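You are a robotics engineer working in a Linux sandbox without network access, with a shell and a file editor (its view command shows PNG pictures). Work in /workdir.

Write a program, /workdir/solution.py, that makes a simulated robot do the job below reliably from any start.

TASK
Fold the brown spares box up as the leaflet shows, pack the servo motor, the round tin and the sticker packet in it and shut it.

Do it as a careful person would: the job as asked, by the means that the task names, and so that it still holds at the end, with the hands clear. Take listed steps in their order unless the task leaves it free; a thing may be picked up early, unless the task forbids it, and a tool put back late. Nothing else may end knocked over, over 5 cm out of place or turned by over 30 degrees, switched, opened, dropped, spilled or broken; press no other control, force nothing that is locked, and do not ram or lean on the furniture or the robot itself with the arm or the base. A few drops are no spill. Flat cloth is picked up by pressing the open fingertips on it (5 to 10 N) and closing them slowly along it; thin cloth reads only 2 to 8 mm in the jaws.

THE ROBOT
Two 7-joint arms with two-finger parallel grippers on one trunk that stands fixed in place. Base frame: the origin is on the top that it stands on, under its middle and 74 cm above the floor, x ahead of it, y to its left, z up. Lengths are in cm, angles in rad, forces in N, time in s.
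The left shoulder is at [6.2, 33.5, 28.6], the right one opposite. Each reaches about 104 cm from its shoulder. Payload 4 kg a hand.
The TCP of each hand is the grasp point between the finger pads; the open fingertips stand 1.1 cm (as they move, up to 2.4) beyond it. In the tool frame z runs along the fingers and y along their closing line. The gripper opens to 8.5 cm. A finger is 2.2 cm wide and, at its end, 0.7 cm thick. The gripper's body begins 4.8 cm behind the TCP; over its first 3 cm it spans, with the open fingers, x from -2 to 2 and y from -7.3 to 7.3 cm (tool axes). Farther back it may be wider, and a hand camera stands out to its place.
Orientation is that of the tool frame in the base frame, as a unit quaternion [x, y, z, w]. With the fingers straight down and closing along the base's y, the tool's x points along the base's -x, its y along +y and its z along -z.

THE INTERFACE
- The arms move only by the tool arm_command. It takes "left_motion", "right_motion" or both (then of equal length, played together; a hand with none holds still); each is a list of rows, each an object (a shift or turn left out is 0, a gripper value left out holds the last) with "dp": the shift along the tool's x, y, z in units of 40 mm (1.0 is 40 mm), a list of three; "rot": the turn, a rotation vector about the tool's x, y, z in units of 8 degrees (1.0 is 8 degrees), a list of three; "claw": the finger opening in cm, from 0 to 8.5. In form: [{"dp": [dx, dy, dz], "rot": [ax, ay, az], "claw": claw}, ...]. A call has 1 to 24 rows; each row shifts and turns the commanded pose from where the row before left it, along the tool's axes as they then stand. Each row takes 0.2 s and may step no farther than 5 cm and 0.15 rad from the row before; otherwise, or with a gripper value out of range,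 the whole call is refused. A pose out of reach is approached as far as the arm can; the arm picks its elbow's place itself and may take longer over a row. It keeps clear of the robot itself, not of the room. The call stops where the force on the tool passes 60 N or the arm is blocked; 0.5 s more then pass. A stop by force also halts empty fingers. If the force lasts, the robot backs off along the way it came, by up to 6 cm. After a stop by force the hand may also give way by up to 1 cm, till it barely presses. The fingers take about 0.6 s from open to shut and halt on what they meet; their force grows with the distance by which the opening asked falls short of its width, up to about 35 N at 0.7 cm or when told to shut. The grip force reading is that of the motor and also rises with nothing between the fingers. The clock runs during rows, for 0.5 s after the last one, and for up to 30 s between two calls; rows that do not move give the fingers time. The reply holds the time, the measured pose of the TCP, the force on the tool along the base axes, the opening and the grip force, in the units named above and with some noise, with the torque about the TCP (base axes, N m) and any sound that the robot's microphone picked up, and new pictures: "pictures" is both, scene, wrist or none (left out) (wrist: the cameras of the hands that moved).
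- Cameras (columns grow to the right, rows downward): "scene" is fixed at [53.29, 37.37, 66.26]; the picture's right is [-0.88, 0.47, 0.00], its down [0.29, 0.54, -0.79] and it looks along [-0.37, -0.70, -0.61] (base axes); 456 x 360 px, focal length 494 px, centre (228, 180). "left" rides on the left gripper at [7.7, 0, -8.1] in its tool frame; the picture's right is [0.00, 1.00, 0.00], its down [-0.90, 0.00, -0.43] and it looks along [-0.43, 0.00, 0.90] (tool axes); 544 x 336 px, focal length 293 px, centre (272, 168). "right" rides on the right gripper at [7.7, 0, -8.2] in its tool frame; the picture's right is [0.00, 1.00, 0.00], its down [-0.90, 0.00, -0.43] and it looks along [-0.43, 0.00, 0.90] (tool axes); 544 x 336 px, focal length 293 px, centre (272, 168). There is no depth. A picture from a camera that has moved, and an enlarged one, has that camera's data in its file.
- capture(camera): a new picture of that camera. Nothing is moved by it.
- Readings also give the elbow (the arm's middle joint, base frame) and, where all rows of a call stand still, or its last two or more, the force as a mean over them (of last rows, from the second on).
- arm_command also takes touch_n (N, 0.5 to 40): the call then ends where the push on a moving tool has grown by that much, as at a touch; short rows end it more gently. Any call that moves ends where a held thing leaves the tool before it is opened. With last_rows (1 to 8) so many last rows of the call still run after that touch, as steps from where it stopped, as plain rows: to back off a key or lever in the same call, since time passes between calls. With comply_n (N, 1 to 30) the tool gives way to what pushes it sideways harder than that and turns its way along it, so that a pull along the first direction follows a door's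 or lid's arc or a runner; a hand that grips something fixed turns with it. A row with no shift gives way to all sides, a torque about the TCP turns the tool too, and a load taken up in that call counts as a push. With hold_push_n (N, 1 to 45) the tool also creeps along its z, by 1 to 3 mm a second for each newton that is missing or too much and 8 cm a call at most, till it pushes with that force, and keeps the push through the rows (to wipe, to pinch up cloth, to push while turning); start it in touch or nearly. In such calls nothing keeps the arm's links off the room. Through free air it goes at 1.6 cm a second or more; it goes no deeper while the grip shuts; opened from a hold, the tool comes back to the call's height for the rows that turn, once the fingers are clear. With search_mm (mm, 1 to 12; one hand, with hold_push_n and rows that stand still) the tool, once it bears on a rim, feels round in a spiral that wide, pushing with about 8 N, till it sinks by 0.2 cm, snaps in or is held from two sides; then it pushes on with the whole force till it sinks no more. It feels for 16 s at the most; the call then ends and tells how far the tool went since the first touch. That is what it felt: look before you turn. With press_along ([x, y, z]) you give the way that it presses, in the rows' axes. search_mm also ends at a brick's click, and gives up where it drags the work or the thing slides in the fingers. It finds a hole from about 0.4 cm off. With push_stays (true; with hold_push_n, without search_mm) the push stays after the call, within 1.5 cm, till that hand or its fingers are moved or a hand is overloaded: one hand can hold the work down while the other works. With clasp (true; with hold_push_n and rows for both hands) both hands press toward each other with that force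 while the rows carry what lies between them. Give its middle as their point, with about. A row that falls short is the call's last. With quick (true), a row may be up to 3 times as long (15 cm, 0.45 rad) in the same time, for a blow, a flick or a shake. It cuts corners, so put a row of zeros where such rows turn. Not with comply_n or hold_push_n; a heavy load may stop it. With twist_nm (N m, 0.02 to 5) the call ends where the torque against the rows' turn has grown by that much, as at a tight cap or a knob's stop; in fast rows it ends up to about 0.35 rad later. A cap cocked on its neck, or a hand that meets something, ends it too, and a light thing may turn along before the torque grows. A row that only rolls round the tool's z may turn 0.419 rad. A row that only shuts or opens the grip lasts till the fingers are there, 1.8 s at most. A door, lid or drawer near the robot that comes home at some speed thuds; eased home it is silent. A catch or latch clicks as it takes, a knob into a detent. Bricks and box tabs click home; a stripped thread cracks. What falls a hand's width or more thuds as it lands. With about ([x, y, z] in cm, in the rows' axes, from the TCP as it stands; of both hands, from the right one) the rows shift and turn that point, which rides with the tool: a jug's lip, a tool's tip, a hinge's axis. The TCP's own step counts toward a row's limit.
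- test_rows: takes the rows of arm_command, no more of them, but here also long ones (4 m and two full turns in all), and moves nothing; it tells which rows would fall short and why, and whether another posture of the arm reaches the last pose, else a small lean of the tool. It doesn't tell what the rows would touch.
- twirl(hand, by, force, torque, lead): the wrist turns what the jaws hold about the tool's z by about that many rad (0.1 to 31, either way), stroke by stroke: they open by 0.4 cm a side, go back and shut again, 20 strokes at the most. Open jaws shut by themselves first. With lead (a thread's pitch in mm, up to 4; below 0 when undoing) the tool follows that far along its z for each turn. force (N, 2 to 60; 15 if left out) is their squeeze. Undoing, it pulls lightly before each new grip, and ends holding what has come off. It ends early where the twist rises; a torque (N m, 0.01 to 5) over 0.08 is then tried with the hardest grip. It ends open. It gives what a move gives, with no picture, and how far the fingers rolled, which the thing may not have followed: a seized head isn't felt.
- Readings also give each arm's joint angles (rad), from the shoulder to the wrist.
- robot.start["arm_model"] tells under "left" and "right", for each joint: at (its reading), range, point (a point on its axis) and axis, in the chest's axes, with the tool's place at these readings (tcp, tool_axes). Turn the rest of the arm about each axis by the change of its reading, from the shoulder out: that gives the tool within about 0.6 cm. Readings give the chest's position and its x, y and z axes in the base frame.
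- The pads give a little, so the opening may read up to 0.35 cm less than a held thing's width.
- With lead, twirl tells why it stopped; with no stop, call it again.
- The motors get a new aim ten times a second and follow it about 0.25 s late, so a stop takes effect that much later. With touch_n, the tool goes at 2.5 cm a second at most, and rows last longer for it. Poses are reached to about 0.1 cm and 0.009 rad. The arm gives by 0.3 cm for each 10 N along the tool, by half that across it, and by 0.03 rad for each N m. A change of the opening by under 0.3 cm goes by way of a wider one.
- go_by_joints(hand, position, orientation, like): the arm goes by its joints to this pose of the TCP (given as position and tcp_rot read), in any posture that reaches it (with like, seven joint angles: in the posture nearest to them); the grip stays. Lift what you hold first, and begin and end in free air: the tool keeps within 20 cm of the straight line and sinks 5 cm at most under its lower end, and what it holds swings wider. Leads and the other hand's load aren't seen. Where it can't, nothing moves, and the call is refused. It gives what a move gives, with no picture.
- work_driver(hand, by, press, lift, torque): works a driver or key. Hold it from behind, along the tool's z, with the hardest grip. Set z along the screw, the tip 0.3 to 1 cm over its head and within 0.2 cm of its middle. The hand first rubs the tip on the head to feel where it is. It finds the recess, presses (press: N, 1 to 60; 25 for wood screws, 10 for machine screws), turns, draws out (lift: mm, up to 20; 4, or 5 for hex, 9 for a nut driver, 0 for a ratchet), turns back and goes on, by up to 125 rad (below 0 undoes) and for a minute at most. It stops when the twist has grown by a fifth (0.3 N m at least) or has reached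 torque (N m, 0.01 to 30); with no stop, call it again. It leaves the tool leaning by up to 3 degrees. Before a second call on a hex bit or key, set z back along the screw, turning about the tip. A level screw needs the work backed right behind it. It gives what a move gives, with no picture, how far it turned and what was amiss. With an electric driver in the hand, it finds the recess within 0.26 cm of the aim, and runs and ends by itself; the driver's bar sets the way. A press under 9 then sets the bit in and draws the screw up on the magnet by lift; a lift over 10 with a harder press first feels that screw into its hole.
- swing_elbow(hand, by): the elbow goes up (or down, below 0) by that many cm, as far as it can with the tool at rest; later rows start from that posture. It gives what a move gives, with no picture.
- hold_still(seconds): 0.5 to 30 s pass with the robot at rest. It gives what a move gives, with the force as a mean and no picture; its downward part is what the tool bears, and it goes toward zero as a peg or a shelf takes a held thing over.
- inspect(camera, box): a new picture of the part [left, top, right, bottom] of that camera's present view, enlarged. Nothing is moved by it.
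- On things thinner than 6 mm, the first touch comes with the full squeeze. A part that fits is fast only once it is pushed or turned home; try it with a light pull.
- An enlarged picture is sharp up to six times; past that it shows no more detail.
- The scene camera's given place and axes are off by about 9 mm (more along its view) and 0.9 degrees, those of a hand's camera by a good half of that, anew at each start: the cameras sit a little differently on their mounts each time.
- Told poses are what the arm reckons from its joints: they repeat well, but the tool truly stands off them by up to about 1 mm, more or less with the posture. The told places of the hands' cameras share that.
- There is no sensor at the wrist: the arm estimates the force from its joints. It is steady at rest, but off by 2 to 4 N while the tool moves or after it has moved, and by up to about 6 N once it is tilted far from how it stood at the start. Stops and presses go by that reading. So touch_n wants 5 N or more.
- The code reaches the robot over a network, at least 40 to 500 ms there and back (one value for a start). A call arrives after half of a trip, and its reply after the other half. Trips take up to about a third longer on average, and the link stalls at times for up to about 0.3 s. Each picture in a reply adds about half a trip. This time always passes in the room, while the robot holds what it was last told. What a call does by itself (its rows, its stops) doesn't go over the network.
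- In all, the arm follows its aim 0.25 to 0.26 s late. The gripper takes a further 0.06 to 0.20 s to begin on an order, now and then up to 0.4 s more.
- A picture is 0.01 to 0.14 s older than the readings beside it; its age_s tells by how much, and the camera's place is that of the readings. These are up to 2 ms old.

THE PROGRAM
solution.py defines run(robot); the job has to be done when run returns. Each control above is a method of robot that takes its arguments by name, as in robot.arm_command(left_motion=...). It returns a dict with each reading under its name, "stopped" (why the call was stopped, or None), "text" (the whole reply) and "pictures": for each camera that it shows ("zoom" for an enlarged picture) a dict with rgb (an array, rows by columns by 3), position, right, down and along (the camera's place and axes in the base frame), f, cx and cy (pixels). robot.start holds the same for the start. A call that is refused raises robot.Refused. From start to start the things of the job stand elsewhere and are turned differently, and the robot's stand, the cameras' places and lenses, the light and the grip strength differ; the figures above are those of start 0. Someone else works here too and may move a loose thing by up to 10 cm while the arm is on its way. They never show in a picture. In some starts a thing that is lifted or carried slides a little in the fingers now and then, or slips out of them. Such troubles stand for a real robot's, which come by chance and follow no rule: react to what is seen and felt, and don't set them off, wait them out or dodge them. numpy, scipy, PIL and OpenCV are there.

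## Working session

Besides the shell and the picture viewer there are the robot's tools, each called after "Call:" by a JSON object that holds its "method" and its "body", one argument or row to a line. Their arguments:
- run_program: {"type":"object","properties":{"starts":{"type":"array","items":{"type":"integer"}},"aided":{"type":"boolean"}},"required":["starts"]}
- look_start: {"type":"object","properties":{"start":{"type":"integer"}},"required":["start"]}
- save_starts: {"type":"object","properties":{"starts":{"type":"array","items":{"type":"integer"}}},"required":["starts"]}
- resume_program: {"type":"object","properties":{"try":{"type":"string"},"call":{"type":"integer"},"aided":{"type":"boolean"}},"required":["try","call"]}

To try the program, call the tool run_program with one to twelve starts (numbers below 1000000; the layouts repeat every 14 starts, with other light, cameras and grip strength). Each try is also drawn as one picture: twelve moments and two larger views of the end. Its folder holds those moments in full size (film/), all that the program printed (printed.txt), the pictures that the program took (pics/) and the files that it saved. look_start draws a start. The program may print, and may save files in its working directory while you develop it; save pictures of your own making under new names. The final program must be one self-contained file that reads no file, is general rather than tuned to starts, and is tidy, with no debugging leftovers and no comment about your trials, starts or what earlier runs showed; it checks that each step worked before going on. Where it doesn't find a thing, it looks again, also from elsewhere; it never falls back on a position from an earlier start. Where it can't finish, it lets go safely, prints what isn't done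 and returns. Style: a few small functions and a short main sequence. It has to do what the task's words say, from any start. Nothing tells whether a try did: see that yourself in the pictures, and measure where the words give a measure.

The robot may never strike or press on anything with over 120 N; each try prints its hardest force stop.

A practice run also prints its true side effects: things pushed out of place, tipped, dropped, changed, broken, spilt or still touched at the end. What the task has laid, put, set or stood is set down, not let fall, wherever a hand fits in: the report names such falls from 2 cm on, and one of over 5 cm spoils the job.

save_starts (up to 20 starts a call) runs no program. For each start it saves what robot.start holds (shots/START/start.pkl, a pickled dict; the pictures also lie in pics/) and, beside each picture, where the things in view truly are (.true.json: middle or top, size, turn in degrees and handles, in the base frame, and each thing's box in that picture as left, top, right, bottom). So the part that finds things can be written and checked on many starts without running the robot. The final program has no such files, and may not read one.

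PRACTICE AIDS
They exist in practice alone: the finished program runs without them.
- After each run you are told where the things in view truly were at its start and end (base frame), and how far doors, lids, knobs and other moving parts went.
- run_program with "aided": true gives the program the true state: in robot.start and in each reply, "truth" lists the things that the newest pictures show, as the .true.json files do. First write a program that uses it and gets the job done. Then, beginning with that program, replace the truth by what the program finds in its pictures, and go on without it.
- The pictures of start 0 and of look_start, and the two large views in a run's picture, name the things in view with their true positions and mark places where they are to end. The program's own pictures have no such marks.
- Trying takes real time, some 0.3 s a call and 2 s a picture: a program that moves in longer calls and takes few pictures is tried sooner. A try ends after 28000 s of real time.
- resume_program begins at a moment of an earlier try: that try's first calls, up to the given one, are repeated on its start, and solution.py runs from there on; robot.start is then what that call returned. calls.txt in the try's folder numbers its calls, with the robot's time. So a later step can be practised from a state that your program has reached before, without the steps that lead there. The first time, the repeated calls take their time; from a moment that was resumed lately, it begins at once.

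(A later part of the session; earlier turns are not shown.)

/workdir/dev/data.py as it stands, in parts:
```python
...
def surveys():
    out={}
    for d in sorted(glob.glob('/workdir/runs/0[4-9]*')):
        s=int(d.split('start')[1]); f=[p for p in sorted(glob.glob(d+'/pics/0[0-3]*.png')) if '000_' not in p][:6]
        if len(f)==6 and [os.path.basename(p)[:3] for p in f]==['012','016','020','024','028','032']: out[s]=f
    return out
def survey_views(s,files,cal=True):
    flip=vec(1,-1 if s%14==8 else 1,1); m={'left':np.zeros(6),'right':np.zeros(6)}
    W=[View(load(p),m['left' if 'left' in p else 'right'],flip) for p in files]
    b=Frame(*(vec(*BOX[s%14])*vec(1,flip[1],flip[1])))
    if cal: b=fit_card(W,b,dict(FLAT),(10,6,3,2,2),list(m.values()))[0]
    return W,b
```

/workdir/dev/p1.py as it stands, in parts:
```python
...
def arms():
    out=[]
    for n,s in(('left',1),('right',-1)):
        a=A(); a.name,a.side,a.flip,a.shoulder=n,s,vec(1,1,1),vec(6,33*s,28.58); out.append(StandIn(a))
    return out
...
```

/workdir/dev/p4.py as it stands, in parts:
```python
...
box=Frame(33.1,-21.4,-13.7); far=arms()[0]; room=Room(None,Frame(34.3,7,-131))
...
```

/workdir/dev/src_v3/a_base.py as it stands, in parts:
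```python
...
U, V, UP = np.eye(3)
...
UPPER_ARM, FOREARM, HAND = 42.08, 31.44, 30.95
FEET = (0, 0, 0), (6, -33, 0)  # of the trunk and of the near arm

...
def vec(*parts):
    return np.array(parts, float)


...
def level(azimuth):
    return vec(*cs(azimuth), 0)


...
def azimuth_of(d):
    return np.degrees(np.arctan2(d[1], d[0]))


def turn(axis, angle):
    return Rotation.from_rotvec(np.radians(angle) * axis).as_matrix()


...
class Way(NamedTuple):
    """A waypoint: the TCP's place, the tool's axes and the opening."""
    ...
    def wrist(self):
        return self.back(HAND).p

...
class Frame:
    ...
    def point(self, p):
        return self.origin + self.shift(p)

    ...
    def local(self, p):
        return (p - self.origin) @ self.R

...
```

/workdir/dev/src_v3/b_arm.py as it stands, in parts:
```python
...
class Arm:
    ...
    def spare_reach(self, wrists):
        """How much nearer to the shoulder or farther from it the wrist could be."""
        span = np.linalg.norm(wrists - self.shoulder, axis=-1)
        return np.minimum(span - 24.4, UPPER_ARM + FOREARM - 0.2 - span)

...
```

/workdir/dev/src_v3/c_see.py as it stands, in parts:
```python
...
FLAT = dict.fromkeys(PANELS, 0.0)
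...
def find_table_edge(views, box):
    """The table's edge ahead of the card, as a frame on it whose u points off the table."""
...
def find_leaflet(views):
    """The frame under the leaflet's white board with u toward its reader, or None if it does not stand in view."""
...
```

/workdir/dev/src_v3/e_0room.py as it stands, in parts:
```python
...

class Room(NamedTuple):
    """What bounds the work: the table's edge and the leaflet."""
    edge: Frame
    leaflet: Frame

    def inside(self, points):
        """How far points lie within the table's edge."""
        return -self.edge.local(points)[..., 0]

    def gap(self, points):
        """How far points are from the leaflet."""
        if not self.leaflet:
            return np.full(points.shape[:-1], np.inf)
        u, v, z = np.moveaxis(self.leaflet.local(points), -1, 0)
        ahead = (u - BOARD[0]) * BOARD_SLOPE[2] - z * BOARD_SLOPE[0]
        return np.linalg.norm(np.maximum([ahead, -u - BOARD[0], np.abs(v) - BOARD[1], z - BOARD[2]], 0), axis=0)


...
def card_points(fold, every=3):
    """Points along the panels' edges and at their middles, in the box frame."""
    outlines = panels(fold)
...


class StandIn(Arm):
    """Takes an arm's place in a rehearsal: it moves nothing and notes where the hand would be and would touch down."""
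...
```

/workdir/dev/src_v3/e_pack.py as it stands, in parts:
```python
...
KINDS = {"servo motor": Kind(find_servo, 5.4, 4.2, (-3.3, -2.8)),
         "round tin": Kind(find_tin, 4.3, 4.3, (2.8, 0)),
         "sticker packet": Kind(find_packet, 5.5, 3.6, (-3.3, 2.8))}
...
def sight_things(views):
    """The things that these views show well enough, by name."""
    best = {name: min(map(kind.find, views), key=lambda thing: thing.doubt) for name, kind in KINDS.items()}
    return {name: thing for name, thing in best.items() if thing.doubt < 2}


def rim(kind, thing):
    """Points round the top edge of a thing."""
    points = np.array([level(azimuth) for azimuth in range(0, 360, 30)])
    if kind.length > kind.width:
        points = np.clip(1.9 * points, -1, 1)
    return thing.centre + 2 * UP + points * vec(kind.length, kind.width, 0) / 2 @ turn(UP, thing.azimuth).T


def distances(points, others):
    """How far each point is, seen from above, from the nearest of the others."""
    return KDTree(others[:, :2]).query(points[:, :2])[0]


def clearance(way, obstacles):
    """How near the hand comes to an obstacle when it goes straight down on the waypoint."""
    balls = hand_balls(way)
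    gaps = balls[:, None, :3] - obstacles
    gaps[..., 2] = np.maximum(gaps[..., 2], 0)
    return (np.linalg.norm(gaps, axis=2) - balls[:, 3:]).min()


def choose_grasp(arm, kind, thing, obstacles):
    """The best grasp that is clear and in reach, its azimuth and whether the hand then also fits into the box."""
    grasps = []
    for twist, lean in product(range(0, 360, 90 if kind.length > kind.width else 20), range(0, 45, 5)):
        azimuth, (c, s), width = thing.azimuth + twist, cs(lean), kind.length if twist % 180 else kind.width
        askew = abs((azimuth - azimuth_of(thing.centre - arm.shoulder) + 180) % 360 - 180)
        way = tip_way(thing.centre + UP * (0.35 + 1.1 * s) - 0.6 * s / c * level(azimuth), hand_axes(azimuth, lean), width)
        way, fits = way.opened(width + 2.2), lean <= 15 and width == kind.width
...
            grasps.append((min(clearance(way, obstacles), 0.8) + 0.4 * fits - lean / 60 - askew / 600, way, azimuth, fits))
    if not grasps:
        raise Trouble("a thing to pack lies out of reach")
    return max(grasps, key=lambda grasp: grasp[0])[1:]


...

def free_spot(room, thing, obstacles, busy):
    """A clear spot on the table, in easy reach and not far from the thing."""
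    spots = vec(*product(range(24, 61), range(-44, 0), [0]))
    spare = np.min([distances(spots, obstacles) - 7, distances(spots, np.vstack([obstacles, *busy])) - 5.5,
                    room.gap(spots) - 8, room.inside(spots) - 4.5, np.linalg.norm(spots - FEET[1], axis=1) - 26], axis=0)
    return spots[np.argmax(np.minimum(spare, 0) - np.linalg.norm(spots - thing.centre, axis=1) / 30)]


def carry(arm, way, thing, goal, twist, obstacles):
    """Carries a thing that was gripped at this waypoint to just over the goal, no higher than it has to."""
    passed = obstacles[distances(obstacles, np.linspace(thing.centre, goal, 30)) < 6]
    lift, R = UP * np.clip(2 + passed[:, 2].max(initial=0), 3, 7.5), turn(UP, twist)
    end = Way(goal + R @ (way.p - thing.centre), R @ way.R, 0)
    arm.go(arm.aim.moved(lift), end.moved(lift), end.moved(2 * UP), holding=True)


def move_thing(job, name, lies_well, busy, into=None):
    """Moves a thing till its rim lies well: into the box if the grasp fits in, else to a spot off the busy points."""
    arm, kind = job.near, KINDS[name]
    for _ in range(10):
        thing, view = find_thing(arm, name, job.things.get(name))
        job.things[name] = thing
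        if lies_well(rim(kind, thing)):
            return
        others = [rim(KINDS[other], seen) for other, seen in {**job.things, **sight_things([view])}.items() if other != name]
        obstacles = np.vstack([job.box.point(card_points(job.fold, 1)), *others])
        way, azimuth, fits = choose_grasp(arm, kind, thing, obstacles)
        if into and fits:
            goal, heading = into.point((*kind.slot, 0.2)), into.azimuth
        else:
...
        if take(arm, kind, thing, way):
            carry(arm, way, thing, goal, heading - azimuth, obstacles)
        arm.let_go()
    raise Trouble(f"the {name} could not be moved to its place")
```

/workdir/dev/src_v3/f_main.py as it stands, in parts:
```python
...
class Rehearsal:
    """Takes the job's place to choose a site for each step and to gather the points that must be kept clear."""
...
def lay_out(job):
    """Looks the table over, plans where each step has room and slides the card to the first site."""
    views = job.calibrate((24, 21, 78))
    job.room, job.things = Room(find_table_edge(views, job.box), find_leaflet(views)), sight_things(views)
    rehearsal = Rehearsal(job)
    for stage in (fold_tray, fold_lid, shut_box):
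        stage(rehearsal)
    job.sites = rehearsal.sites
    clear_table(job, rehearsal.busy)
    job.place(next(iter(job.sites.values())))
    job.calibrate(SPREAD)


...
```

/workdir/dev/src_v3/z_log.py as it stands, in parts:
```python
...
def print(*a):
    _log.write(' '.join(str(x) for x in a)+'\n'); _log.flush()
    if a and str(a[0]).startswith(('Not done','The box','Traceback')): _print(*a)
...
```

View /workdir/runs/065_start22/film.png

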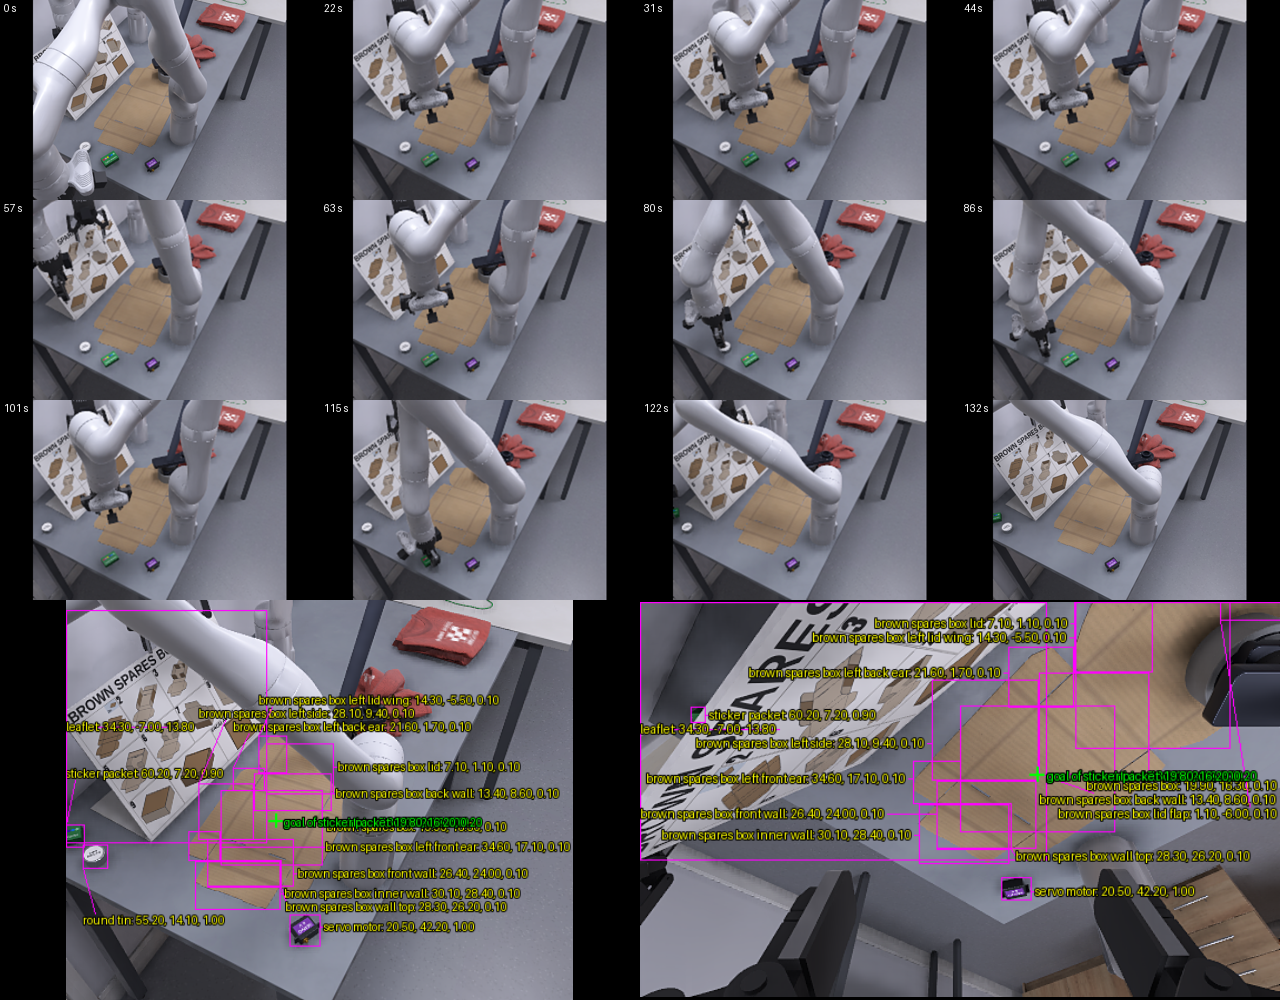

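```bash
cd /workdir; python3 - <<'E'
def sub(path, old, new):
    s=open(path).read(); assert s.count(old)==1,(path,old,s.count(old)); open(path,'w').write(s.replace(old,new))
def between(path,a,b,new):
    s=open(path).read(); i=s.index(a); j=s.index(b,i) if b else len(s); open(path,'w').write(s[:i]+new+s[j:])
sub('src/a_base.py','FEET = (0, 0, 0), (6, -33, 0)  # of the trunk and of the near arm','FEET = np.array([(6, -33, 0), (0, 0, 0), (6, 33, 0)])  # of the near arm, the trunk and the far arm')
between('src/e_0room.py','class Room','    def gap','''class Room:
    """What bounds the work: the table's edge, the leaflet and how far along the edge things are seen to stand."""

    def __init__(self, views, box, things):
        self.edge, self.leaflet = find_table_edge(views, box), find_leaflet(views)
        standing = [*FEET, *[thing.centre for thing in things], (self.leaflet or box).origin]
        self.ends = np.sort(self.edge.local(np.array(standing))[:, 1])[[0, -1]]

    def inside(self, points):
        """How far points lie within the table's edge."""
        return -self.edge.local(points)[..., 0]

    def between_ends(self, points):
        return np.ptp(self.ends) / 2 - np.abs(self.edge.local(points)[..., 1] - self.ends.mean())

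''')
p='src/e_pack.py'
sub(p,'def choose_grasp(arm, kind, thing, obstacles):','def choose_grasp(arm, kind, thing, obstacles, least_lean):')
sub(p,'range(0, 45, 5)','range(least_lean, 45, 5)')
between(p,'def free_spot','def carry','''def free_spot(room, obstacles, busy, wrist_out):
    """A clear spot on the table, as near to the arm as is in reach with the wrist so far beyond it."""
    spots = vec(*product(range(14, 62), range(-54, 0), [0]))
    radius = np.linalg.norm(spots - FEET[0], axis=1)
    spare = np.min([distances(spots, obstacles) - 7, distances(spots, np.vstack([obstacles, *busy])) - 5.5,
                    room.gap(spots) - 8, room.inside(spots) - 4.5, room.between_ends(spots),
                    3 * (radius + min(wrist_out, 5) - 26.5)], axis=0)
    return spots[np.argmax(np.minimum(spare, 0) - radius / 12)]


''')
sub(p,'choose_grasp(arm, kind, thing, obstacles)\n','choose_grasp(arm, kind, thing, obstacles, 0 if into else 10)\n')
sub(p,'''            goal, heading = free_spot(job.room, thing, obstacles, busy), 0
''','''            goal = free_spot(job.room, obstacles, busy, (way.wrist() - thing.centre) @ level(azimuth))
            heading = azimuth_of(goal - arm.shoulder)
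''')
sub('src/f_main.py','''    job.room, job.things = Room(find_table_edge(views, job.box), find_leaflet(views)), sight_things(views)
''','''    job.things = sight_things(views)
    job.room = Room(views, job.box, job.things.values())
''')
E
cat > dev/p3.py <<'E'
exec(open('/workdir/dev/data.py').read())
class A: pass
for s,f in surveys().items():
    W,b=survey_views(s,f)
    job=A(); job.arms=[]
    for n,sd in(('left',1),('right',-1)):
        a=A(); a.name,a.side,a.flip,a.shoulder=n,sd,vec(1,1,1),vec(6,33*sd,28.58); job.arms.append(StandIn(a))
    T=sight_things(W); job.box,job.fold,job.room=b,dict(FLAT),Room(W,b,T.values())
    r=Rehearsal(job)
    for st in(fold_tray,fold_lid,shut_box): st(r)
    o=[]; arm=job.arms[1]
    def go(name,box,fold,busy,least):
        kind,th=KINDS[name],T[name]; obs=np.vstack([box.point(card_points(fold,1)),*[rim(KINDS[k],t) for k,t in T.items() if k!=name]])
        way,az,fits=choose_grasp(arm,kind,th,obs,least); lean=np.degrees(np.arccos(-way.R[2,2]))
        if fits and not least: o.append(f'{name[:5]} in l{lean:.0f} c{clearance(way,obs):.1f}'); del T[name]; return
        sp=free_spot(job.room,obs,busy,(way.wrist()-th.centre)@level(az)); h=azimuth_of(sp-arm.shoulder); T[name]=th._replace(centre=sp,azimuth=th.azimuth+h-az)
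        R=turn(UP,h-az); end=Way(sp+R@(way.p-th.centre),R@way.R,way.claw-1)
        o.append(f'{name[:5]}>{sp[:2]} l{lean:.0f} c{clearance(way,obs):.1f}/{clearance(end,obs):.1f} r{arm.spare_reach(end.wrist()):.1f}')
    for name in list(T):
        if distances(rim(KINDS[name],T[name]),np.vstack(r.busy)).min()<0.8: go(name,b,FLAT,r.busy,10)
    fold={**r.fold,'back wall':32,'lid':0,'flap':60}
    for name in KINDS:
        for _ in range(3):
            if name in T: go(name,r.sites['the lid'],fold,(),0)
    print(s,s%14,job.room.ends,*o,flush=True)
E
python3 dev/p3.py
```

```text
19 5 [-20.2  54.5] servo in l0 c3.9 round in l0 c5.6 stick>[ 26. -41.] l20 c13.0/11.1 r8.5 stick in l10 c10.7
20 6 [-20.8  62.1] servo in l0 c3.6 round in l0 c2.6 stick in l10 c20.9
23 9 [-23.2  48.6] servo in l0 c4.0 round in l15 c5.9 stick>[ 27. -38.] l30 c7.9/7.7 r13.3 stick>[ 27. -38.] l10 c7.4/7.4 r3.2 stick>[ 27. -38.] l10 c7.4/7.4 r3.2
26 12 [-25.9  58.7] servo in l0 c11.7 round>[ 26. -41.] l20 c3.4/5.7 r8.4 round in l10 c5.2 stick in l5 c23.7
28 0 [-23.5  55.1] servo in l5 c2.0 round in l0 c14.5 stick>[ 26. -41.] l20 c16.3/11.1 r8.5 stick in l10 c10.7
29 1 [-23.8  60.7] servo in l0 c4.3 round in l0 c5.7 stick in l10 c20.5
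17 3 [-20.9  53. ] servo in l10 c3.4 round in l0 c9.0 stick>[ 26. -41.] l30 c11.4/11.5 r13.4 stick in l10 c10.7
18 4 [-21.5  55.7] servo in l0 c6.7 round in l0 c6.1 stick>[ 26. -41.] l20 c15.4/11.1 r8.5 stick in l10 c10.7
21 7 [-25.7  58.8] servo in l0 c5.9 round in l5 c9.6 stick>[ 26. -41.] l15 c23.4/10.9 r5.8 stick>[ 26. -41.] l10 c10.7/10.7 r3.1 stick>[ 26. -41.] l10 c10.7/10.7 r3.1
24 10 [-23.1  53.1] servo in l0 c2.8 round in l0 c12.8 stick in l15 c14.6
25 11 [-21.2  60.3] servo in l0 c5.1 round in l0 c1.5 stick>[ 26. -41.] l10 c20.9/10.7 r3.1 stick>[ 26. -41.] l10 c10.7/10.7 r3.1 stick>[ 26. -41.] l10 c10.7/10.7 r3.1
27 13 [-23.4  60.2] servo in l0 c5.0 round in l0 c3.3 stick in l10 c20.3
42 0 [-23.6  55.1] servo in l5 c1.8 round in l0 c14.3 stick in l15 c16.1
22 8 [-50.4  -2.5] round>[ 21. -50.] l10 c4.2/2.4 r4.3 stick>[ 28. -46.] l10 c3.1/2.9 r7.2 servo in l15 c1.9 round in l10 c1.4 stick in l0 c8.3
36 8 [-50.   -2.1] round>[ 22. -50.] l10 c4.2/2.9 r5.0 stick>[ 28. -45.] l10 c3.0/2.5 r6.7 servo>[ 14. -10.] l20 c2.4/5.5 r11.2 servo in l5 c4.3 round in l5 c1.4 stick in l5 c7.3
50 8 [-51.2  -3. ] round>[ 22. -51.] l10 c4.0/3.4 r5.7 stick>[ 28. -45.] l10 c3.3/3.1 r6.7 servo>[14. -8.] l15 c3.1/5.4 r10.4 servo in l0 c1.5 round in l5 c2.4 stick in l5 c8.5
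8 8 [-50.  -2.] round>[ 22. -50.] l10 c4.1/2.7 r5.0 stick>[ 28. -45.] l10 c3.1/2.5 r6.7 servo>[ 14. -10.] l20 c2.2/5.0 r11.2 servo in l5 c3.8 round in l5 c1.4 stick in l5 c7.8
30 2 [-19.9  52. ] servo in l0 c4.8 round in l5 c6.8 stick>[ 27. -38.] l25 c12.1/7.8 r11.0 stick in l10 c7.5
33 5 [-20.1  54.8] servo in l0 c4.1 round in l0 c5.5 stick>[ 26. -41.] l20 c12.9/11.1 r8.5 stick in l10 c10.7
35 7 [-25.5  58.7] servo in l0 c5.6 round in l0 c9.5 stick>[ 26. -41.] l15 c23.6/10.9 r5.8 stick>[ 26. -41.] l10 c10.7/10.7 r3.1 stick>[ 26. -41.] l10 c10.7/10.7 r3.1
40 12 [-25.9  59.3] servo in l0 c11.9 round>[ 26. -41.] l20 c3.6/5.8 r8.4 round in l10 c5.3 stick in l5 c24.1
43 1 [-24.1  60.5] servo in l0 c4.8 round in l0 c5.7 stick in l10 c20.7
64 8 [-50.9  -3. ] round>[ 20. -50.] l10 c4.2/1.9 r3.7 stick>[ 28. -45.] l10 c3.1/3.8 r6.7 servo>[14. -8.] l15 c1.7/5.4 r10.4 servo in l0 c1.5 round in l10 c2.7 stick in l5 c8.5
```

```bash
cd /workdir; ls; wc -l src/*.py; cat src/e_pack.py
```

```text
__pycache__
dev
log.txt
pics
runs
shots
solution.py
src
start0
  128 src/a_base.py
  173 src/b_arm.py
  282 src/c_see.py
  297 src/d_fold.py
   96 src/e_0room.py
  125 src/e_pack.py
  215 src/f_main.py
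   69 src/z_log.py
   30 src/z_trace.py
   18 src/z_x.py
 1433 total
# ---------------------------------------------------------------- packing

class Kind(NamedTuple):
    """How a thing is found, its length and width, and its place in the box."""
    find: object
    length: float
    width: float
    slot: tuple


KINDS = {"servo motor": Kind(find_servo, 5.4, 4.2, (-3.3, -2.8)),
         "round tin": Kind(find_tin, 4.3, 4.3, (2.8, 0)),
         "sticker packet": Kind(find_packet, 5.5, 3.6, (-3.3, 2.8))}
LOOKOUTS = [Way(vec(*place), hand_axes(*angles), 8.5) for place, angles in (
    ((38, -32, 26), (0,)), ((30, -44, 26), (90, 20, -90)), ((28, -47, 24), (0, 12)), ((37, -27, 24), (-90,)))]


def find_thing(arm, name, last):
    """Looks for a thing from where the hand is, over its last place and from elsewhere. Returns it and that view."""
    over_last = [Way(last.centre + vec(4, 0, 22), hand_axes(0), 8.5)] if last else []
    sightings = []
    for post in (None, *over_last, *LOOKOUTS):
        with suppress(Trouble):
            view = arm.view(post)
            sightings.append((KINDS[name].find(view), view))
        if sightings[-1][0].doubt < 1:
            break
    thing, view = min(sightings, key=lambda sighting: sighting[0].doubt)
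    if thing.doubt > 2.7:
        raise Trouble(f"the {name} is nowhere to be seen")
    return thing, view


def sight_things(views):
    """The things that these views show well enough, by name."""
    best = {name: min(map(kind.find, views), key=lambda thing: thing.doubt) for name, kind in KINDS.items()}
    return {name: thing for name, thing in best.items() if thing.doubt < 2}


def rim(kind, thing):
    """Points round the top edge of a thing."""
    points = np.array([level(azimuth) for azimuth in range(0, 360, 30)])
    if kind.length > kind.width:
        points = np.clip(1.9 * points, -1, 1)
    return thing.centre + 2 * UP + points * vec(kind.length, kind.width, 0) / 2 @ turn(UP, thing.azimuth).T


def distances(points, others):
    """How far each point is, seen from above, from the nearest of the others."""
    return KDTree(others[:, :2]).query(points[:, :2])[0]


def clearance(way, obstacles):
    """How near the hand comes to an obstacle when it goes straight down on the waypoint."""
    balls = hand_balls(way)
    gaps = balls[:, None, :3] - obstacles
    gaps[..., 2] = np.maximum(gaps[..., 2], 0)
    return (np.linalg.norm(gaps, axis=2) - balls[:, 3:]).min()


def choose_grasp(arm, kind, thing, obstacles, least_lean):
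    """The best grasp that is clear and in reach, its azimuth and whether the hand then also fits into the box."""
    grasps = []
    for twist, lean in product(range(0, 360, 90 if kind.length > kind.width else 20), range(least_lean, 45, 5)):
        azimuth, (c, s), width = thing.azimuth + twist, cs(lean), kind.length if twist % 180 else kind.width
        askew = abs((azimuth - azimuth_of(thing.centre - arm.shoulder) + 180) % 360 - 180)
        way = tip_way(thing.centre + UP * (0.35 + 1.1 * s) - 0.6 * s / c * level(azimuth), hand_axes(azimuth, lean), width)
        way, fits = way.opened(width + 2.2), lean <= 15 and width == kind.width
        if askew < 110 and arm.spare_reach(way.wrist()) > 1.6:
            grasps.append((min(clearance(way, obstacles), 0.8) + 0.4 * fits - lean / 60 - askew / 600, way, azimuth, fits))
    if not grasps:
        raise Trouble("a thing to pack lies out of reach")
    return max(grasps, key=lambda grasp: grasp[0])[1:]


def take(arm, kind, thing, way):
    """Checks from close above that the thing is still there, feels down and grips. Returns whether it has it."""
    arm.enter(way.moved(7 * UP).opened(8.5), 20)
    nearer = kind.find(arm.view())
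    if nearer.doubt > 2 * max(thing.doubt, 1) or np.linalg.norm(nearer.centre - thing.centre) > 1.2:
        return False
    arm.go(way.moved(nearer.centre - thing.centre + 5 * UP))
    return not arm.touch(-UP, 5, 8) and arm.grip(0) > 1.5


def free_spot(room, obstacles, busy, wrist_out):
    """A clear spot on the table, as near to the arm as is in reach with the wrist so far beyond it."""
    spots = vec(*product(range(14, 62), range(-54, 0), [0]))
    radius = np.linalg.norm(spots - FEET[0], axis=1)
    spare = np.min([distances(spots, obstacles) - 7, distances(spots, np.vstack([obstacles, *busy])) - 5.5,
                    room.gap(spots) - 8, room.inside(spots) - 4.5, room.between_ends(spots),
                    3 * (radius + min(wrist_out, 5) - 26.5)], axis=0)
    return spots[np.argmax(np.minimum(spare, 0) - radius / 12)]


def carry(arm, way, thing, goal, twist, obstacles):
    """Carries a thing that was gripped at this waypoint to just over the goal, no higher than it has to."""
    passed = obstacles[distances(obstacles, np.linspace(thing.centre, goal, 30)) < 6]
    lift, R = UP * np.clip(2 + passed[:, 2].max(initial=0), 3, 7.5), turn(UP, twist)
    end = Way(goal + R @ (way.p - thing.centre), R @ way.R, 0)
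    arm.go(arm.aim.moved(lift), end.moved(lift), end.moved(2 * UP), holding=True)


def move_thing(job, name, lies_well, busy, into=None):
    """Moves a thing till its rim lies well: into the box if the grasp fits in, else to a spot off the busy points."""
    arm, kind = job.near, KINDS[name]
    for _ in range(10):
        thing, view = find_thing(arm, name, job.things.get(name))
        job.things[name] = thing
        if lies_well(rim(kind, thing)):
            return
        others = [rim(KINDS[other], seen) for other, seen in {**job.things, **sight_things([view])}.items() if other != name]
        obstacles = np.vstack([job.box.point(card_points(job.fold, 1)), *others])
        way, azimuth, fits = choose_grasp(arm, kind, thing, obstacles, 0 if into else 10)
        if into and fits:
            goal, heading = into.point((*kind.slot, 0.2)), into.azimuth
        else:
            goal = free_spot(job.room, obstacles, busy, (way.wrist() - thing.centre) @ level(azimuth))
            heading = azimuth_of(goal - arm.shoulder)
        if take(arm, kind, thing, way):
            carry(arm, way, thing, goal, heading - azimuth, obstacles)
        arm.let_go()
    raise Trouble(f"the {name} could not be moved to its place")
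```

```bash
cd /workdir; cat src/e_0room.py; cat src/f_main.py; cat dev/p3.py
```

```text
# ---------------------------------------------------------------- room to work

class Room:
    """What bounds the work: the table's edge, the leaflet and how far along the edge things are seen to stand."""

    def __init__(self, views, box, things):
        self.edge, self.leaflet = find_table_edge(views, box), find_leaflet(views)
        standing = [*FEET, *[thing.centre for thing in things], (self.leaflet or box).origin]
        self.ends = np.sort(self.edge.local(np.array(standing))[:, 1])[[0, -1]]

    def inside(self, points):
        """How far points lie within the table's edge."""
        return -self.edge.local(points)[..., 0]

    def between_ends(self, points):
        return np.ptp(self.ends) / 2 - np.abs(self.edge.local(points)[..., 1] - self.ends.mean())

    def gap(self, points):
        """How far points are from the leaflet."""
        if not self.leaflet:
            return np.full(points.shape[:-1], np.inf)
        u, v, z = np.moveaxis(self.leaflet.local(points), -1, 0)
        ahead = (u - BOARD[0]) * BOARD_SLOPE[2] - z * BOARD_SLOPE[0]
        return np.linalg.norm(np.maximum([ahead, -u - BOARD[0], np.abs(v) - BOARD[1], z - BOARD[2]], 0), axis=0)


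def hand_balls(way):
    """Balls (x, y, z, radius) that fill the fingertips, the knuckles, the camera and last the wrist."""
    tips = [(x, side * (way.claw / 2 + 0.35), 1, 0.45) for x in (-0.7, 0.7) for side in (-1, 1)]
    balls = vec(*tips, (0, 5, -5.5, 2), (0, -5, -5.5, 2), (7.8, 0, -8.8, 2.5), (6, 3, -13.6, 2.2), (6, -3, -13.6, 2.2),
                (0, 0, -11, 3.8), (0, 0, -20, 3.8), (0, 0, -HAND, 5))
    return np.column_stack([way.p + balls[:, :3] @ way.R.T, balls[:, 3]])


def card_points(fold, every=3):
    """Points along the panels' edges and at their middles, in the box frame."""
    outlines = panels(fold)
    return np.vstack([edge_dots(ORIGIN, outlines)[0][::every], *[corners.mean(0) for corners in outlines.values()]])


class StandIn(Arm):
    """Takes an arm's place in a rehearsal: it moves nothing and notes where the hand would be and would touch down."""

    def __init__(self, arm):
        self.name, self.side, self.flip, self.shoulder = arm.name, arm.side, arm.flip, arm.shoulder
        self.clicks, self.balls, self.touches = 0, [], []

    @property
    def pose(self):
        return self.aim.opened(max(self.aim.claw, 0.4))

    def call(self, control, **arguments):
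        return {"stopped": None, "text": ""}

    def note(self, reply):
        pass

    def rows(self, ways):
        self.balls += map(hand_balls, ways[::-3])

    def jump(self, way):
        self.aim = way
        self.rows([way])

    def touch(self, direction, depth, force=6):
        self.touches.append(hand_balls(self.aim)[:4, :3].mean(0))
        self.jump(self.aim.moved(direction))
        return True


def choose_site(room, stand_ins, fold, start, usual):
    """Where the box is to lie for what was rehearsed: as usual or, if that is cramped, with more room near its start."""
    card, balls = card_points(fold), np.vstack([np.vstack(arm.balls) for arm in stand_ins])
    sunk = balls[balls[:, 2] - balls[:, 3] < -0.6]
    borne = [(6, v, 0) for v in (-7, 7)] if fold["front wall"] > 80 else [(3, 0, 0)]
    borne = vec(*borne, *[point for arm in stand_ins for point in arm.touches])

    def margin(placed):
        margins = [room.inside(placed(borne)) - 1, -room.inside(placed(sunk[:, :3])) - sunk[:, 3],
                   room.gap(placed(balls[:, :3])) - balls[:, 3]]
        margins += [room.gap(share * placed(card) + (1 - share) * start.point(card)) - 0.5 for share in (0.5, 1)]
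        margins += [np.linalg.norm(placed(card) - foot, axis=2) - 4 for foot in FEET]
        for arm in stand_ins:
            wrists = placed(np.array(arm.balls)[:, -1, :3])
            margins += [arm.spare_reach(wrists), room.gap(arm.upper_arm(wrists)) - 12]
        return np.hstack(margins).min(1)

    def score(placed):
        return np.minimum(margin(placed), 2.5) - np.linalg.norm(placed(card) - start.point(card), axis=2).mean(1) / 12

    if search(margin, usual, (0, 0, 0), (1, 1, 1))[1] > 1.2:
        return usual
    site, _ = search(score, Frame(34, -22, start.azimuth), (12, 14, 42), (2, 2, 6))
    return search(score, site, (2, 2, 6), (0.5, 0.5, 2))[0]


# ---------------------------------------------------------------- the job

WORK = Frame(34.8, -16.3, 0)
SPREAD = (13, 13, 36)


def posts(arm, site):
    """Where a hand's camera sees the site, as far as in reach: from its own side, the front and the other side."""
    ways = [site.tcp_way((u, v * arm.side, z), hand_axes(camera * arm.side, lean), 8.5)
            for u, v, z, camera, lean in ((-4, 18, 28, 90, 15), (8, 4, 26, 0, 5), (-4, -3, 28, -90, 0))]
    return [way for way in ways if arm.spare_reach(way.wrist()) > 0]


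def expected(wanted, also):
    return dict(also, **{crease: np.mean(span) for crease, span in wanted.items()})


class Job:
    """What is known of the box: where it lies, how far each crease is folded and where each step is to be done."""

    def __init__(self, robot):
        side = 1 if robot.start["left_position"][1] + robot.start["right_position"][1] < 0 else -1
        self.far, self.near = self.arms = (Arm(robot, "left", side), Arm(robot, "right", -side))[::side]
        self.box, self.fold = WORK, dict(FLAT)
        self.room, self.site, self.sites, self.things = None, WORK, {}, {}

    def views(self, count):
        """Pictures by both hands from so many of their posts, or with none from where they are."""
        if not count:
            return [arm.view() for arm in self.arms]
        for arm in self.arms[::-1]:
            with suppress(Trouble):
                arm.stand_at(posts(arm, self.site)[0])
        return [arm.view(post) for arm in self.arms for post in posts(arm, self.site)[count - 1::-1]]

    def look(self, creases=(), guesses=({},), holding=False):
        """Finds the box, near its last place or farther off, in one of the guessed shapes, and measures these creases."""
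        for count in (0, 0) if holding else (1, 3):
            views, fits = self.views(count), []
            for guess, moved in product(guesses, (False, True)):
                fold = {**self.fold, **guess}
                near = search_card(views, fold, self.box, SPREAD) if moved else self.box
                fits.append(measure_card(views, near, fold, creases))
                if fits[-1][2] > 0.82:
                    break
            box, fold, share = max(fits, key=lambda fit: fit[2])
            if share > 0.6:
                self.box, self.fold = box, fold
                return
        raise Trouble("the box is not seen in the shape that it should have")

    def calibrate(self, spread):
        """Finds the flat card and learns from it how the hands' cameras sit on their mounts. Returns the views."""
        views = self.views(3)
        near = fit_card(views, search_card(views, self.fold, self.box, spread), self.fold, (20, 10))[0]
        self.box, _, share = fit_card(views, near, self.fold, (10, 6, 3, 2, 2), [arm.mount for arm in self.arms])
        if share < 0.6:
            raise Trouble("the flat box is not seen clearly")
        return views

    def place(self, site):
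        """Slides the box to a site, in legs so short that it is found again after each."""
        self.site = site
        for leeway in np.linspace(0.9, 1.8, 8):
            if np.all(np.abs(self.box.pose - site.pose) < leeway * vec(1, 1, 3)):
                return
            goal = self.box.toward(site, 16 / max(np.linalg.norm(site.origin - self.box.origin), 16))
            drag_card(self.far, self.box, goal, not any(self.fold.values()))
            self.box = goal
            self.look()
        raise Trouble("the box would not slide to where both hands reach it")

    def step(self, name, action, wanted, also=(), tries=3, holding=False):
        """Does the action till each crease in wanted is seen within its range. Also tells other creases' new angles."""
        for _ in range(tries):
            if name in self.sites:
                self.place(self.sites[name])
            before, trouble = dict(self.fold), None
            try:
                action()
            except Trouble as error:
                if holding:
                    raise
                trouble = error
                self.let_go()
            after = expected(wanted, also)
            self.look(list(wanted), (before, after) if trouble else (after, before), holding)
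            if not trouble and all(low <= self.fold[crease] <= high for crease, (low, high) in wanted.items()):
                return
        raise trouble or Trouble(f"{name} would not fold")

    def let_go(self):
        """Frees both hands, a shut one that may be holding the card down last."""
        for arm in sorted(self.arms, key=lambda arm: -arm.pose.claw):
            with suppress(Trouble):
                arm.let_go(4)


class Rehearsal:
    """Takes the job's place to choose a site for each step and to gather the points that must be kept clear."""

    def __init__(self, job):
        self.far, self.near = self.arms = [StandIn(arm) for arm in job.arms]
        self.box, self.fold, self.room = ORIGIN, dict(job.fold), job.room
        self.start, self.usual, self.sites, self.busy = job.box, WORK, {}, []

    def look(self, *_, **__):
        pass

    def step(self, name, action, wanted, also=(), holding=False, **_):
        with suppress(Trouble):
            action()
        if holding:
            return
        site = self.sites[name] = choose_site(self.room, self.arms, self.fold, self.start, self.usual)
        self.busy += [self.start.toward(site, share).point(card_points(self.fold)) for share in np.linspace(0, 1, 12)]
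        for arm in self.arms:
            self.busy += [site.point(ball[:3]) for ball in np.vstack(arm.balls) if ball[2] - ball[3] < 2.2]
            arm.balls, arm.touches = [], []
        self.start = self.usual = site.moved(self.box.origin)
        self.box, self.fold = ORIGIN, {**self.fold, **expected(wanted, also)}


def clear_table(job, busy):
    """Sets aside the things to pack that lie in the way of the card or the hands."""
    def lies_clear(points):
        return distances(points, np.vstack(busy)).min() > 0.8

    for name, thing in list(job.things.items()):
        if not lies_clear(rim(KINDS[name], thing)):
            move_thing(job, name, lies_clear, busy)
            job.look()


def lay_out(job):
    """Looks the table over, plans where each step has room and slides the card to the first site."""
    views = job.calibrate((24, 21, 78))
    job.things = sight_things(views)
    job.room = Room(views, job.box, job.things.values())
    rehearsal = Rehearsal(job)
    for stage in (fold_tray, fold_lid, shut_box):
        stage(rehearsal)
    job.sites = rehearsal.sites
    clear_table(job, rehearsal.busy)
    job.place(next(iter(job.sites.values())))
    job.calibrate(SPREAD)


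def fold_tray(job):
    far, near = job.arms
    for name, action, wanted in (
            ("the far side", lambda: fold_side(far, near, job.box, job.fold["side+"]), {"side+": (72, 104)}),
            ("the near side", lambda: fold_side(near, far, job.box, job.fold["side-"]), {"side-": (72, 104)}),
            ("the far back ear", lambda: fold_back_ear(far, near, job.box), {"side+": (60, 98), "back ear+": (78, 110)}),
            ("the near back ear", lambda: fold_back_ear(near, far, job.box), {"side-": (60, 98), "back ear-": (78, 110)}),
            ("the far front ear", lambda: fold_front_ear(far, near, job.box, 1), {"front ear+": (78, 110)}),
            ("the near front ear", lambda: fold_front_ear(far, near, job.box, -1), {"front ear-": (78, 110)}),
            ("the sides", lambda: straighten_sides(job.arms, job.box), {"side+": (81, 97), "side-": (81, 97)}),
            ("the front wall", lambda: crease_front(near, far, job.box), {"front wall": (20, 52), "inner wall": (25, 75)})):
        job.step(name, action, wanted)
    far.clicks = near.clicks = 0
    job.step("the inner wall", lambda: lock_front(far, near, job.box), {"front wall": (80, 102)},
             {"wall top": 90, "inner wall": 90, "side+": 90, "side-": 90})


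def crease_lid(job):
    """Raises the back wall and, with the lid held upright, folds the wings and then the flap."""
    (far, near), box = job.arms, job.box
    raise_back_wall(far, near, box, job.fold["back wall"])
    job.box = box.moved(1.1 * U)
    job.look(["back wall"], [{"back wall": 77, "lid": 13}], holding=True)
    for arm, holder, wing in ((far, near, "wing+"), (near, far, "wing-")):
        pinch(holder, "the lid")
        job.step(f"the {arm.name} wing", lambda: fold_wing(arm, box), {wing: (80, 112)}, holding=True)
        if arm is far:
            hand_lid_over(near, far, box)
    fold_flap(far, near, job.box)


def fold_lid(job):
    job.step("the wings and the flap", lambda: crease_lid(job),
             {"back wall": (15, 49), "wing+": (78, 114), "wing-": (78, 114), "flap": (40, 80)}, {"lid": 0}, tries=4)


def fill_box(job):
    """Slides the empty box to where it will be shut and packs the things clear of where wings and flap come down."""
    def lies_inside(points):
        u, v, _ = job.box.local(points).T
        return -8 < u.min() and u.max() < 6.2 and np.abs(v).max() < 7

    job.place(job.sites.pop("the lid"))
    for name in KINDS:
        move_thing(job, name, lies_inside, (), job.box)


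def shut_box(job):
    job.look(["back wall"])
    job.step("the lid", lambda: shut_lid(job.far, job.near, job.box, job.fold["back wall"]),
             {"back wall": (80, 100), "lid": (80, 100)}, {"flap": 88}, tries=1)
    if job.fold["back wall"] + job.fold["lid"] < 175:
        raise Trouble("the lid stands ajar")


def run(robot):
    job = Job(robot)
    stages = {"laying the card out": lay_out, "folding the tray": fold_tray, "folding the lid": fold_lid,
              "packing": fill_box, "shutting the box": shut_box}
    for done, stage in enumerate(stages.values()):
        try:
            stage(job)
        except Trouble as trouble:
            job.let_go()
            print(f"Not done: {', '.join(list(stages)[done:])} ({trouble}).")
            return
    print("The box is folded, packed and shut.")
exec(open('/workdir/dev/data.py').read())
class A: pass
for s,f in surveys().items():
    W,b=survey_views(s,f)
    job=A(); job.arms=[]
    for n,sd in(('left',1),('right',-1)):
        a=A(); a.name,a.side,a.flip,a.shoulder=n,sd,vec(1,1,1),vec(6,33*sd,28.58); job.arms.append(StandIn(a))
    T=sight_things(W); job.box,job.fold,job.room=b,dict(FLAT),Room(W,b,T.values())
    r=Rehearsal(job)
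    for st in(fold_tray,fold_lid,shut_box): st(r)
    o=[]; arm=job.arms[1]
    def go(name,box,fold,busy,least):
        kind,th=KINDS[name],T[name]; obs=np.vstack([box.point(card_points(fold,1)),*[rim(KINDS[k],t) for k,t in T.items() if k!=name]])
        way,az,fits=choose_grasp(arm,kind,th,obs,least); lean=np.degrees(np.arccos(-way.R[2,2]))
        if fits and not least: o.append(f'{name[:5]} in l{lean:.0f} c{clearance(way,obs):.1f}'); del T[name]; return
        sp=free_spot(job.room,obs,busy,(way.wrist()-th.centre)@level(az)); h=azimuth_of(sp-arm.shoulder); T[name]=th._replace(centre=sp,azimuth=th.azimuth+h-az)
        R=turn(UP,h-az); end=Way(sp+R@(way.p-th.centre),R@way.R,way.claw-1)
        o.append(f'{name[:5]}>{sp[:2]} l{lean:.0f} c{clearance(way,obs):.1f}/{clearance(end,obs):.1f} r{arm.spare_reach(end.wrist()):.1f}')
    for name in list(T):
        if distances(rim(KINDS[name],T[name]),np.vstack(r.busy)).min()<0.8: go(name,b,FLAT,r.busy,10)
    fold={**r.fold,'back wall':32,'lid':0,'flap':60}
    for name in KINDS:
        for _ in range(3):
            if name in T: go(name,r.sites['the lid'],fold,(),0)
    print(s,s%14,job.room.ends,*o,flush=True)
```

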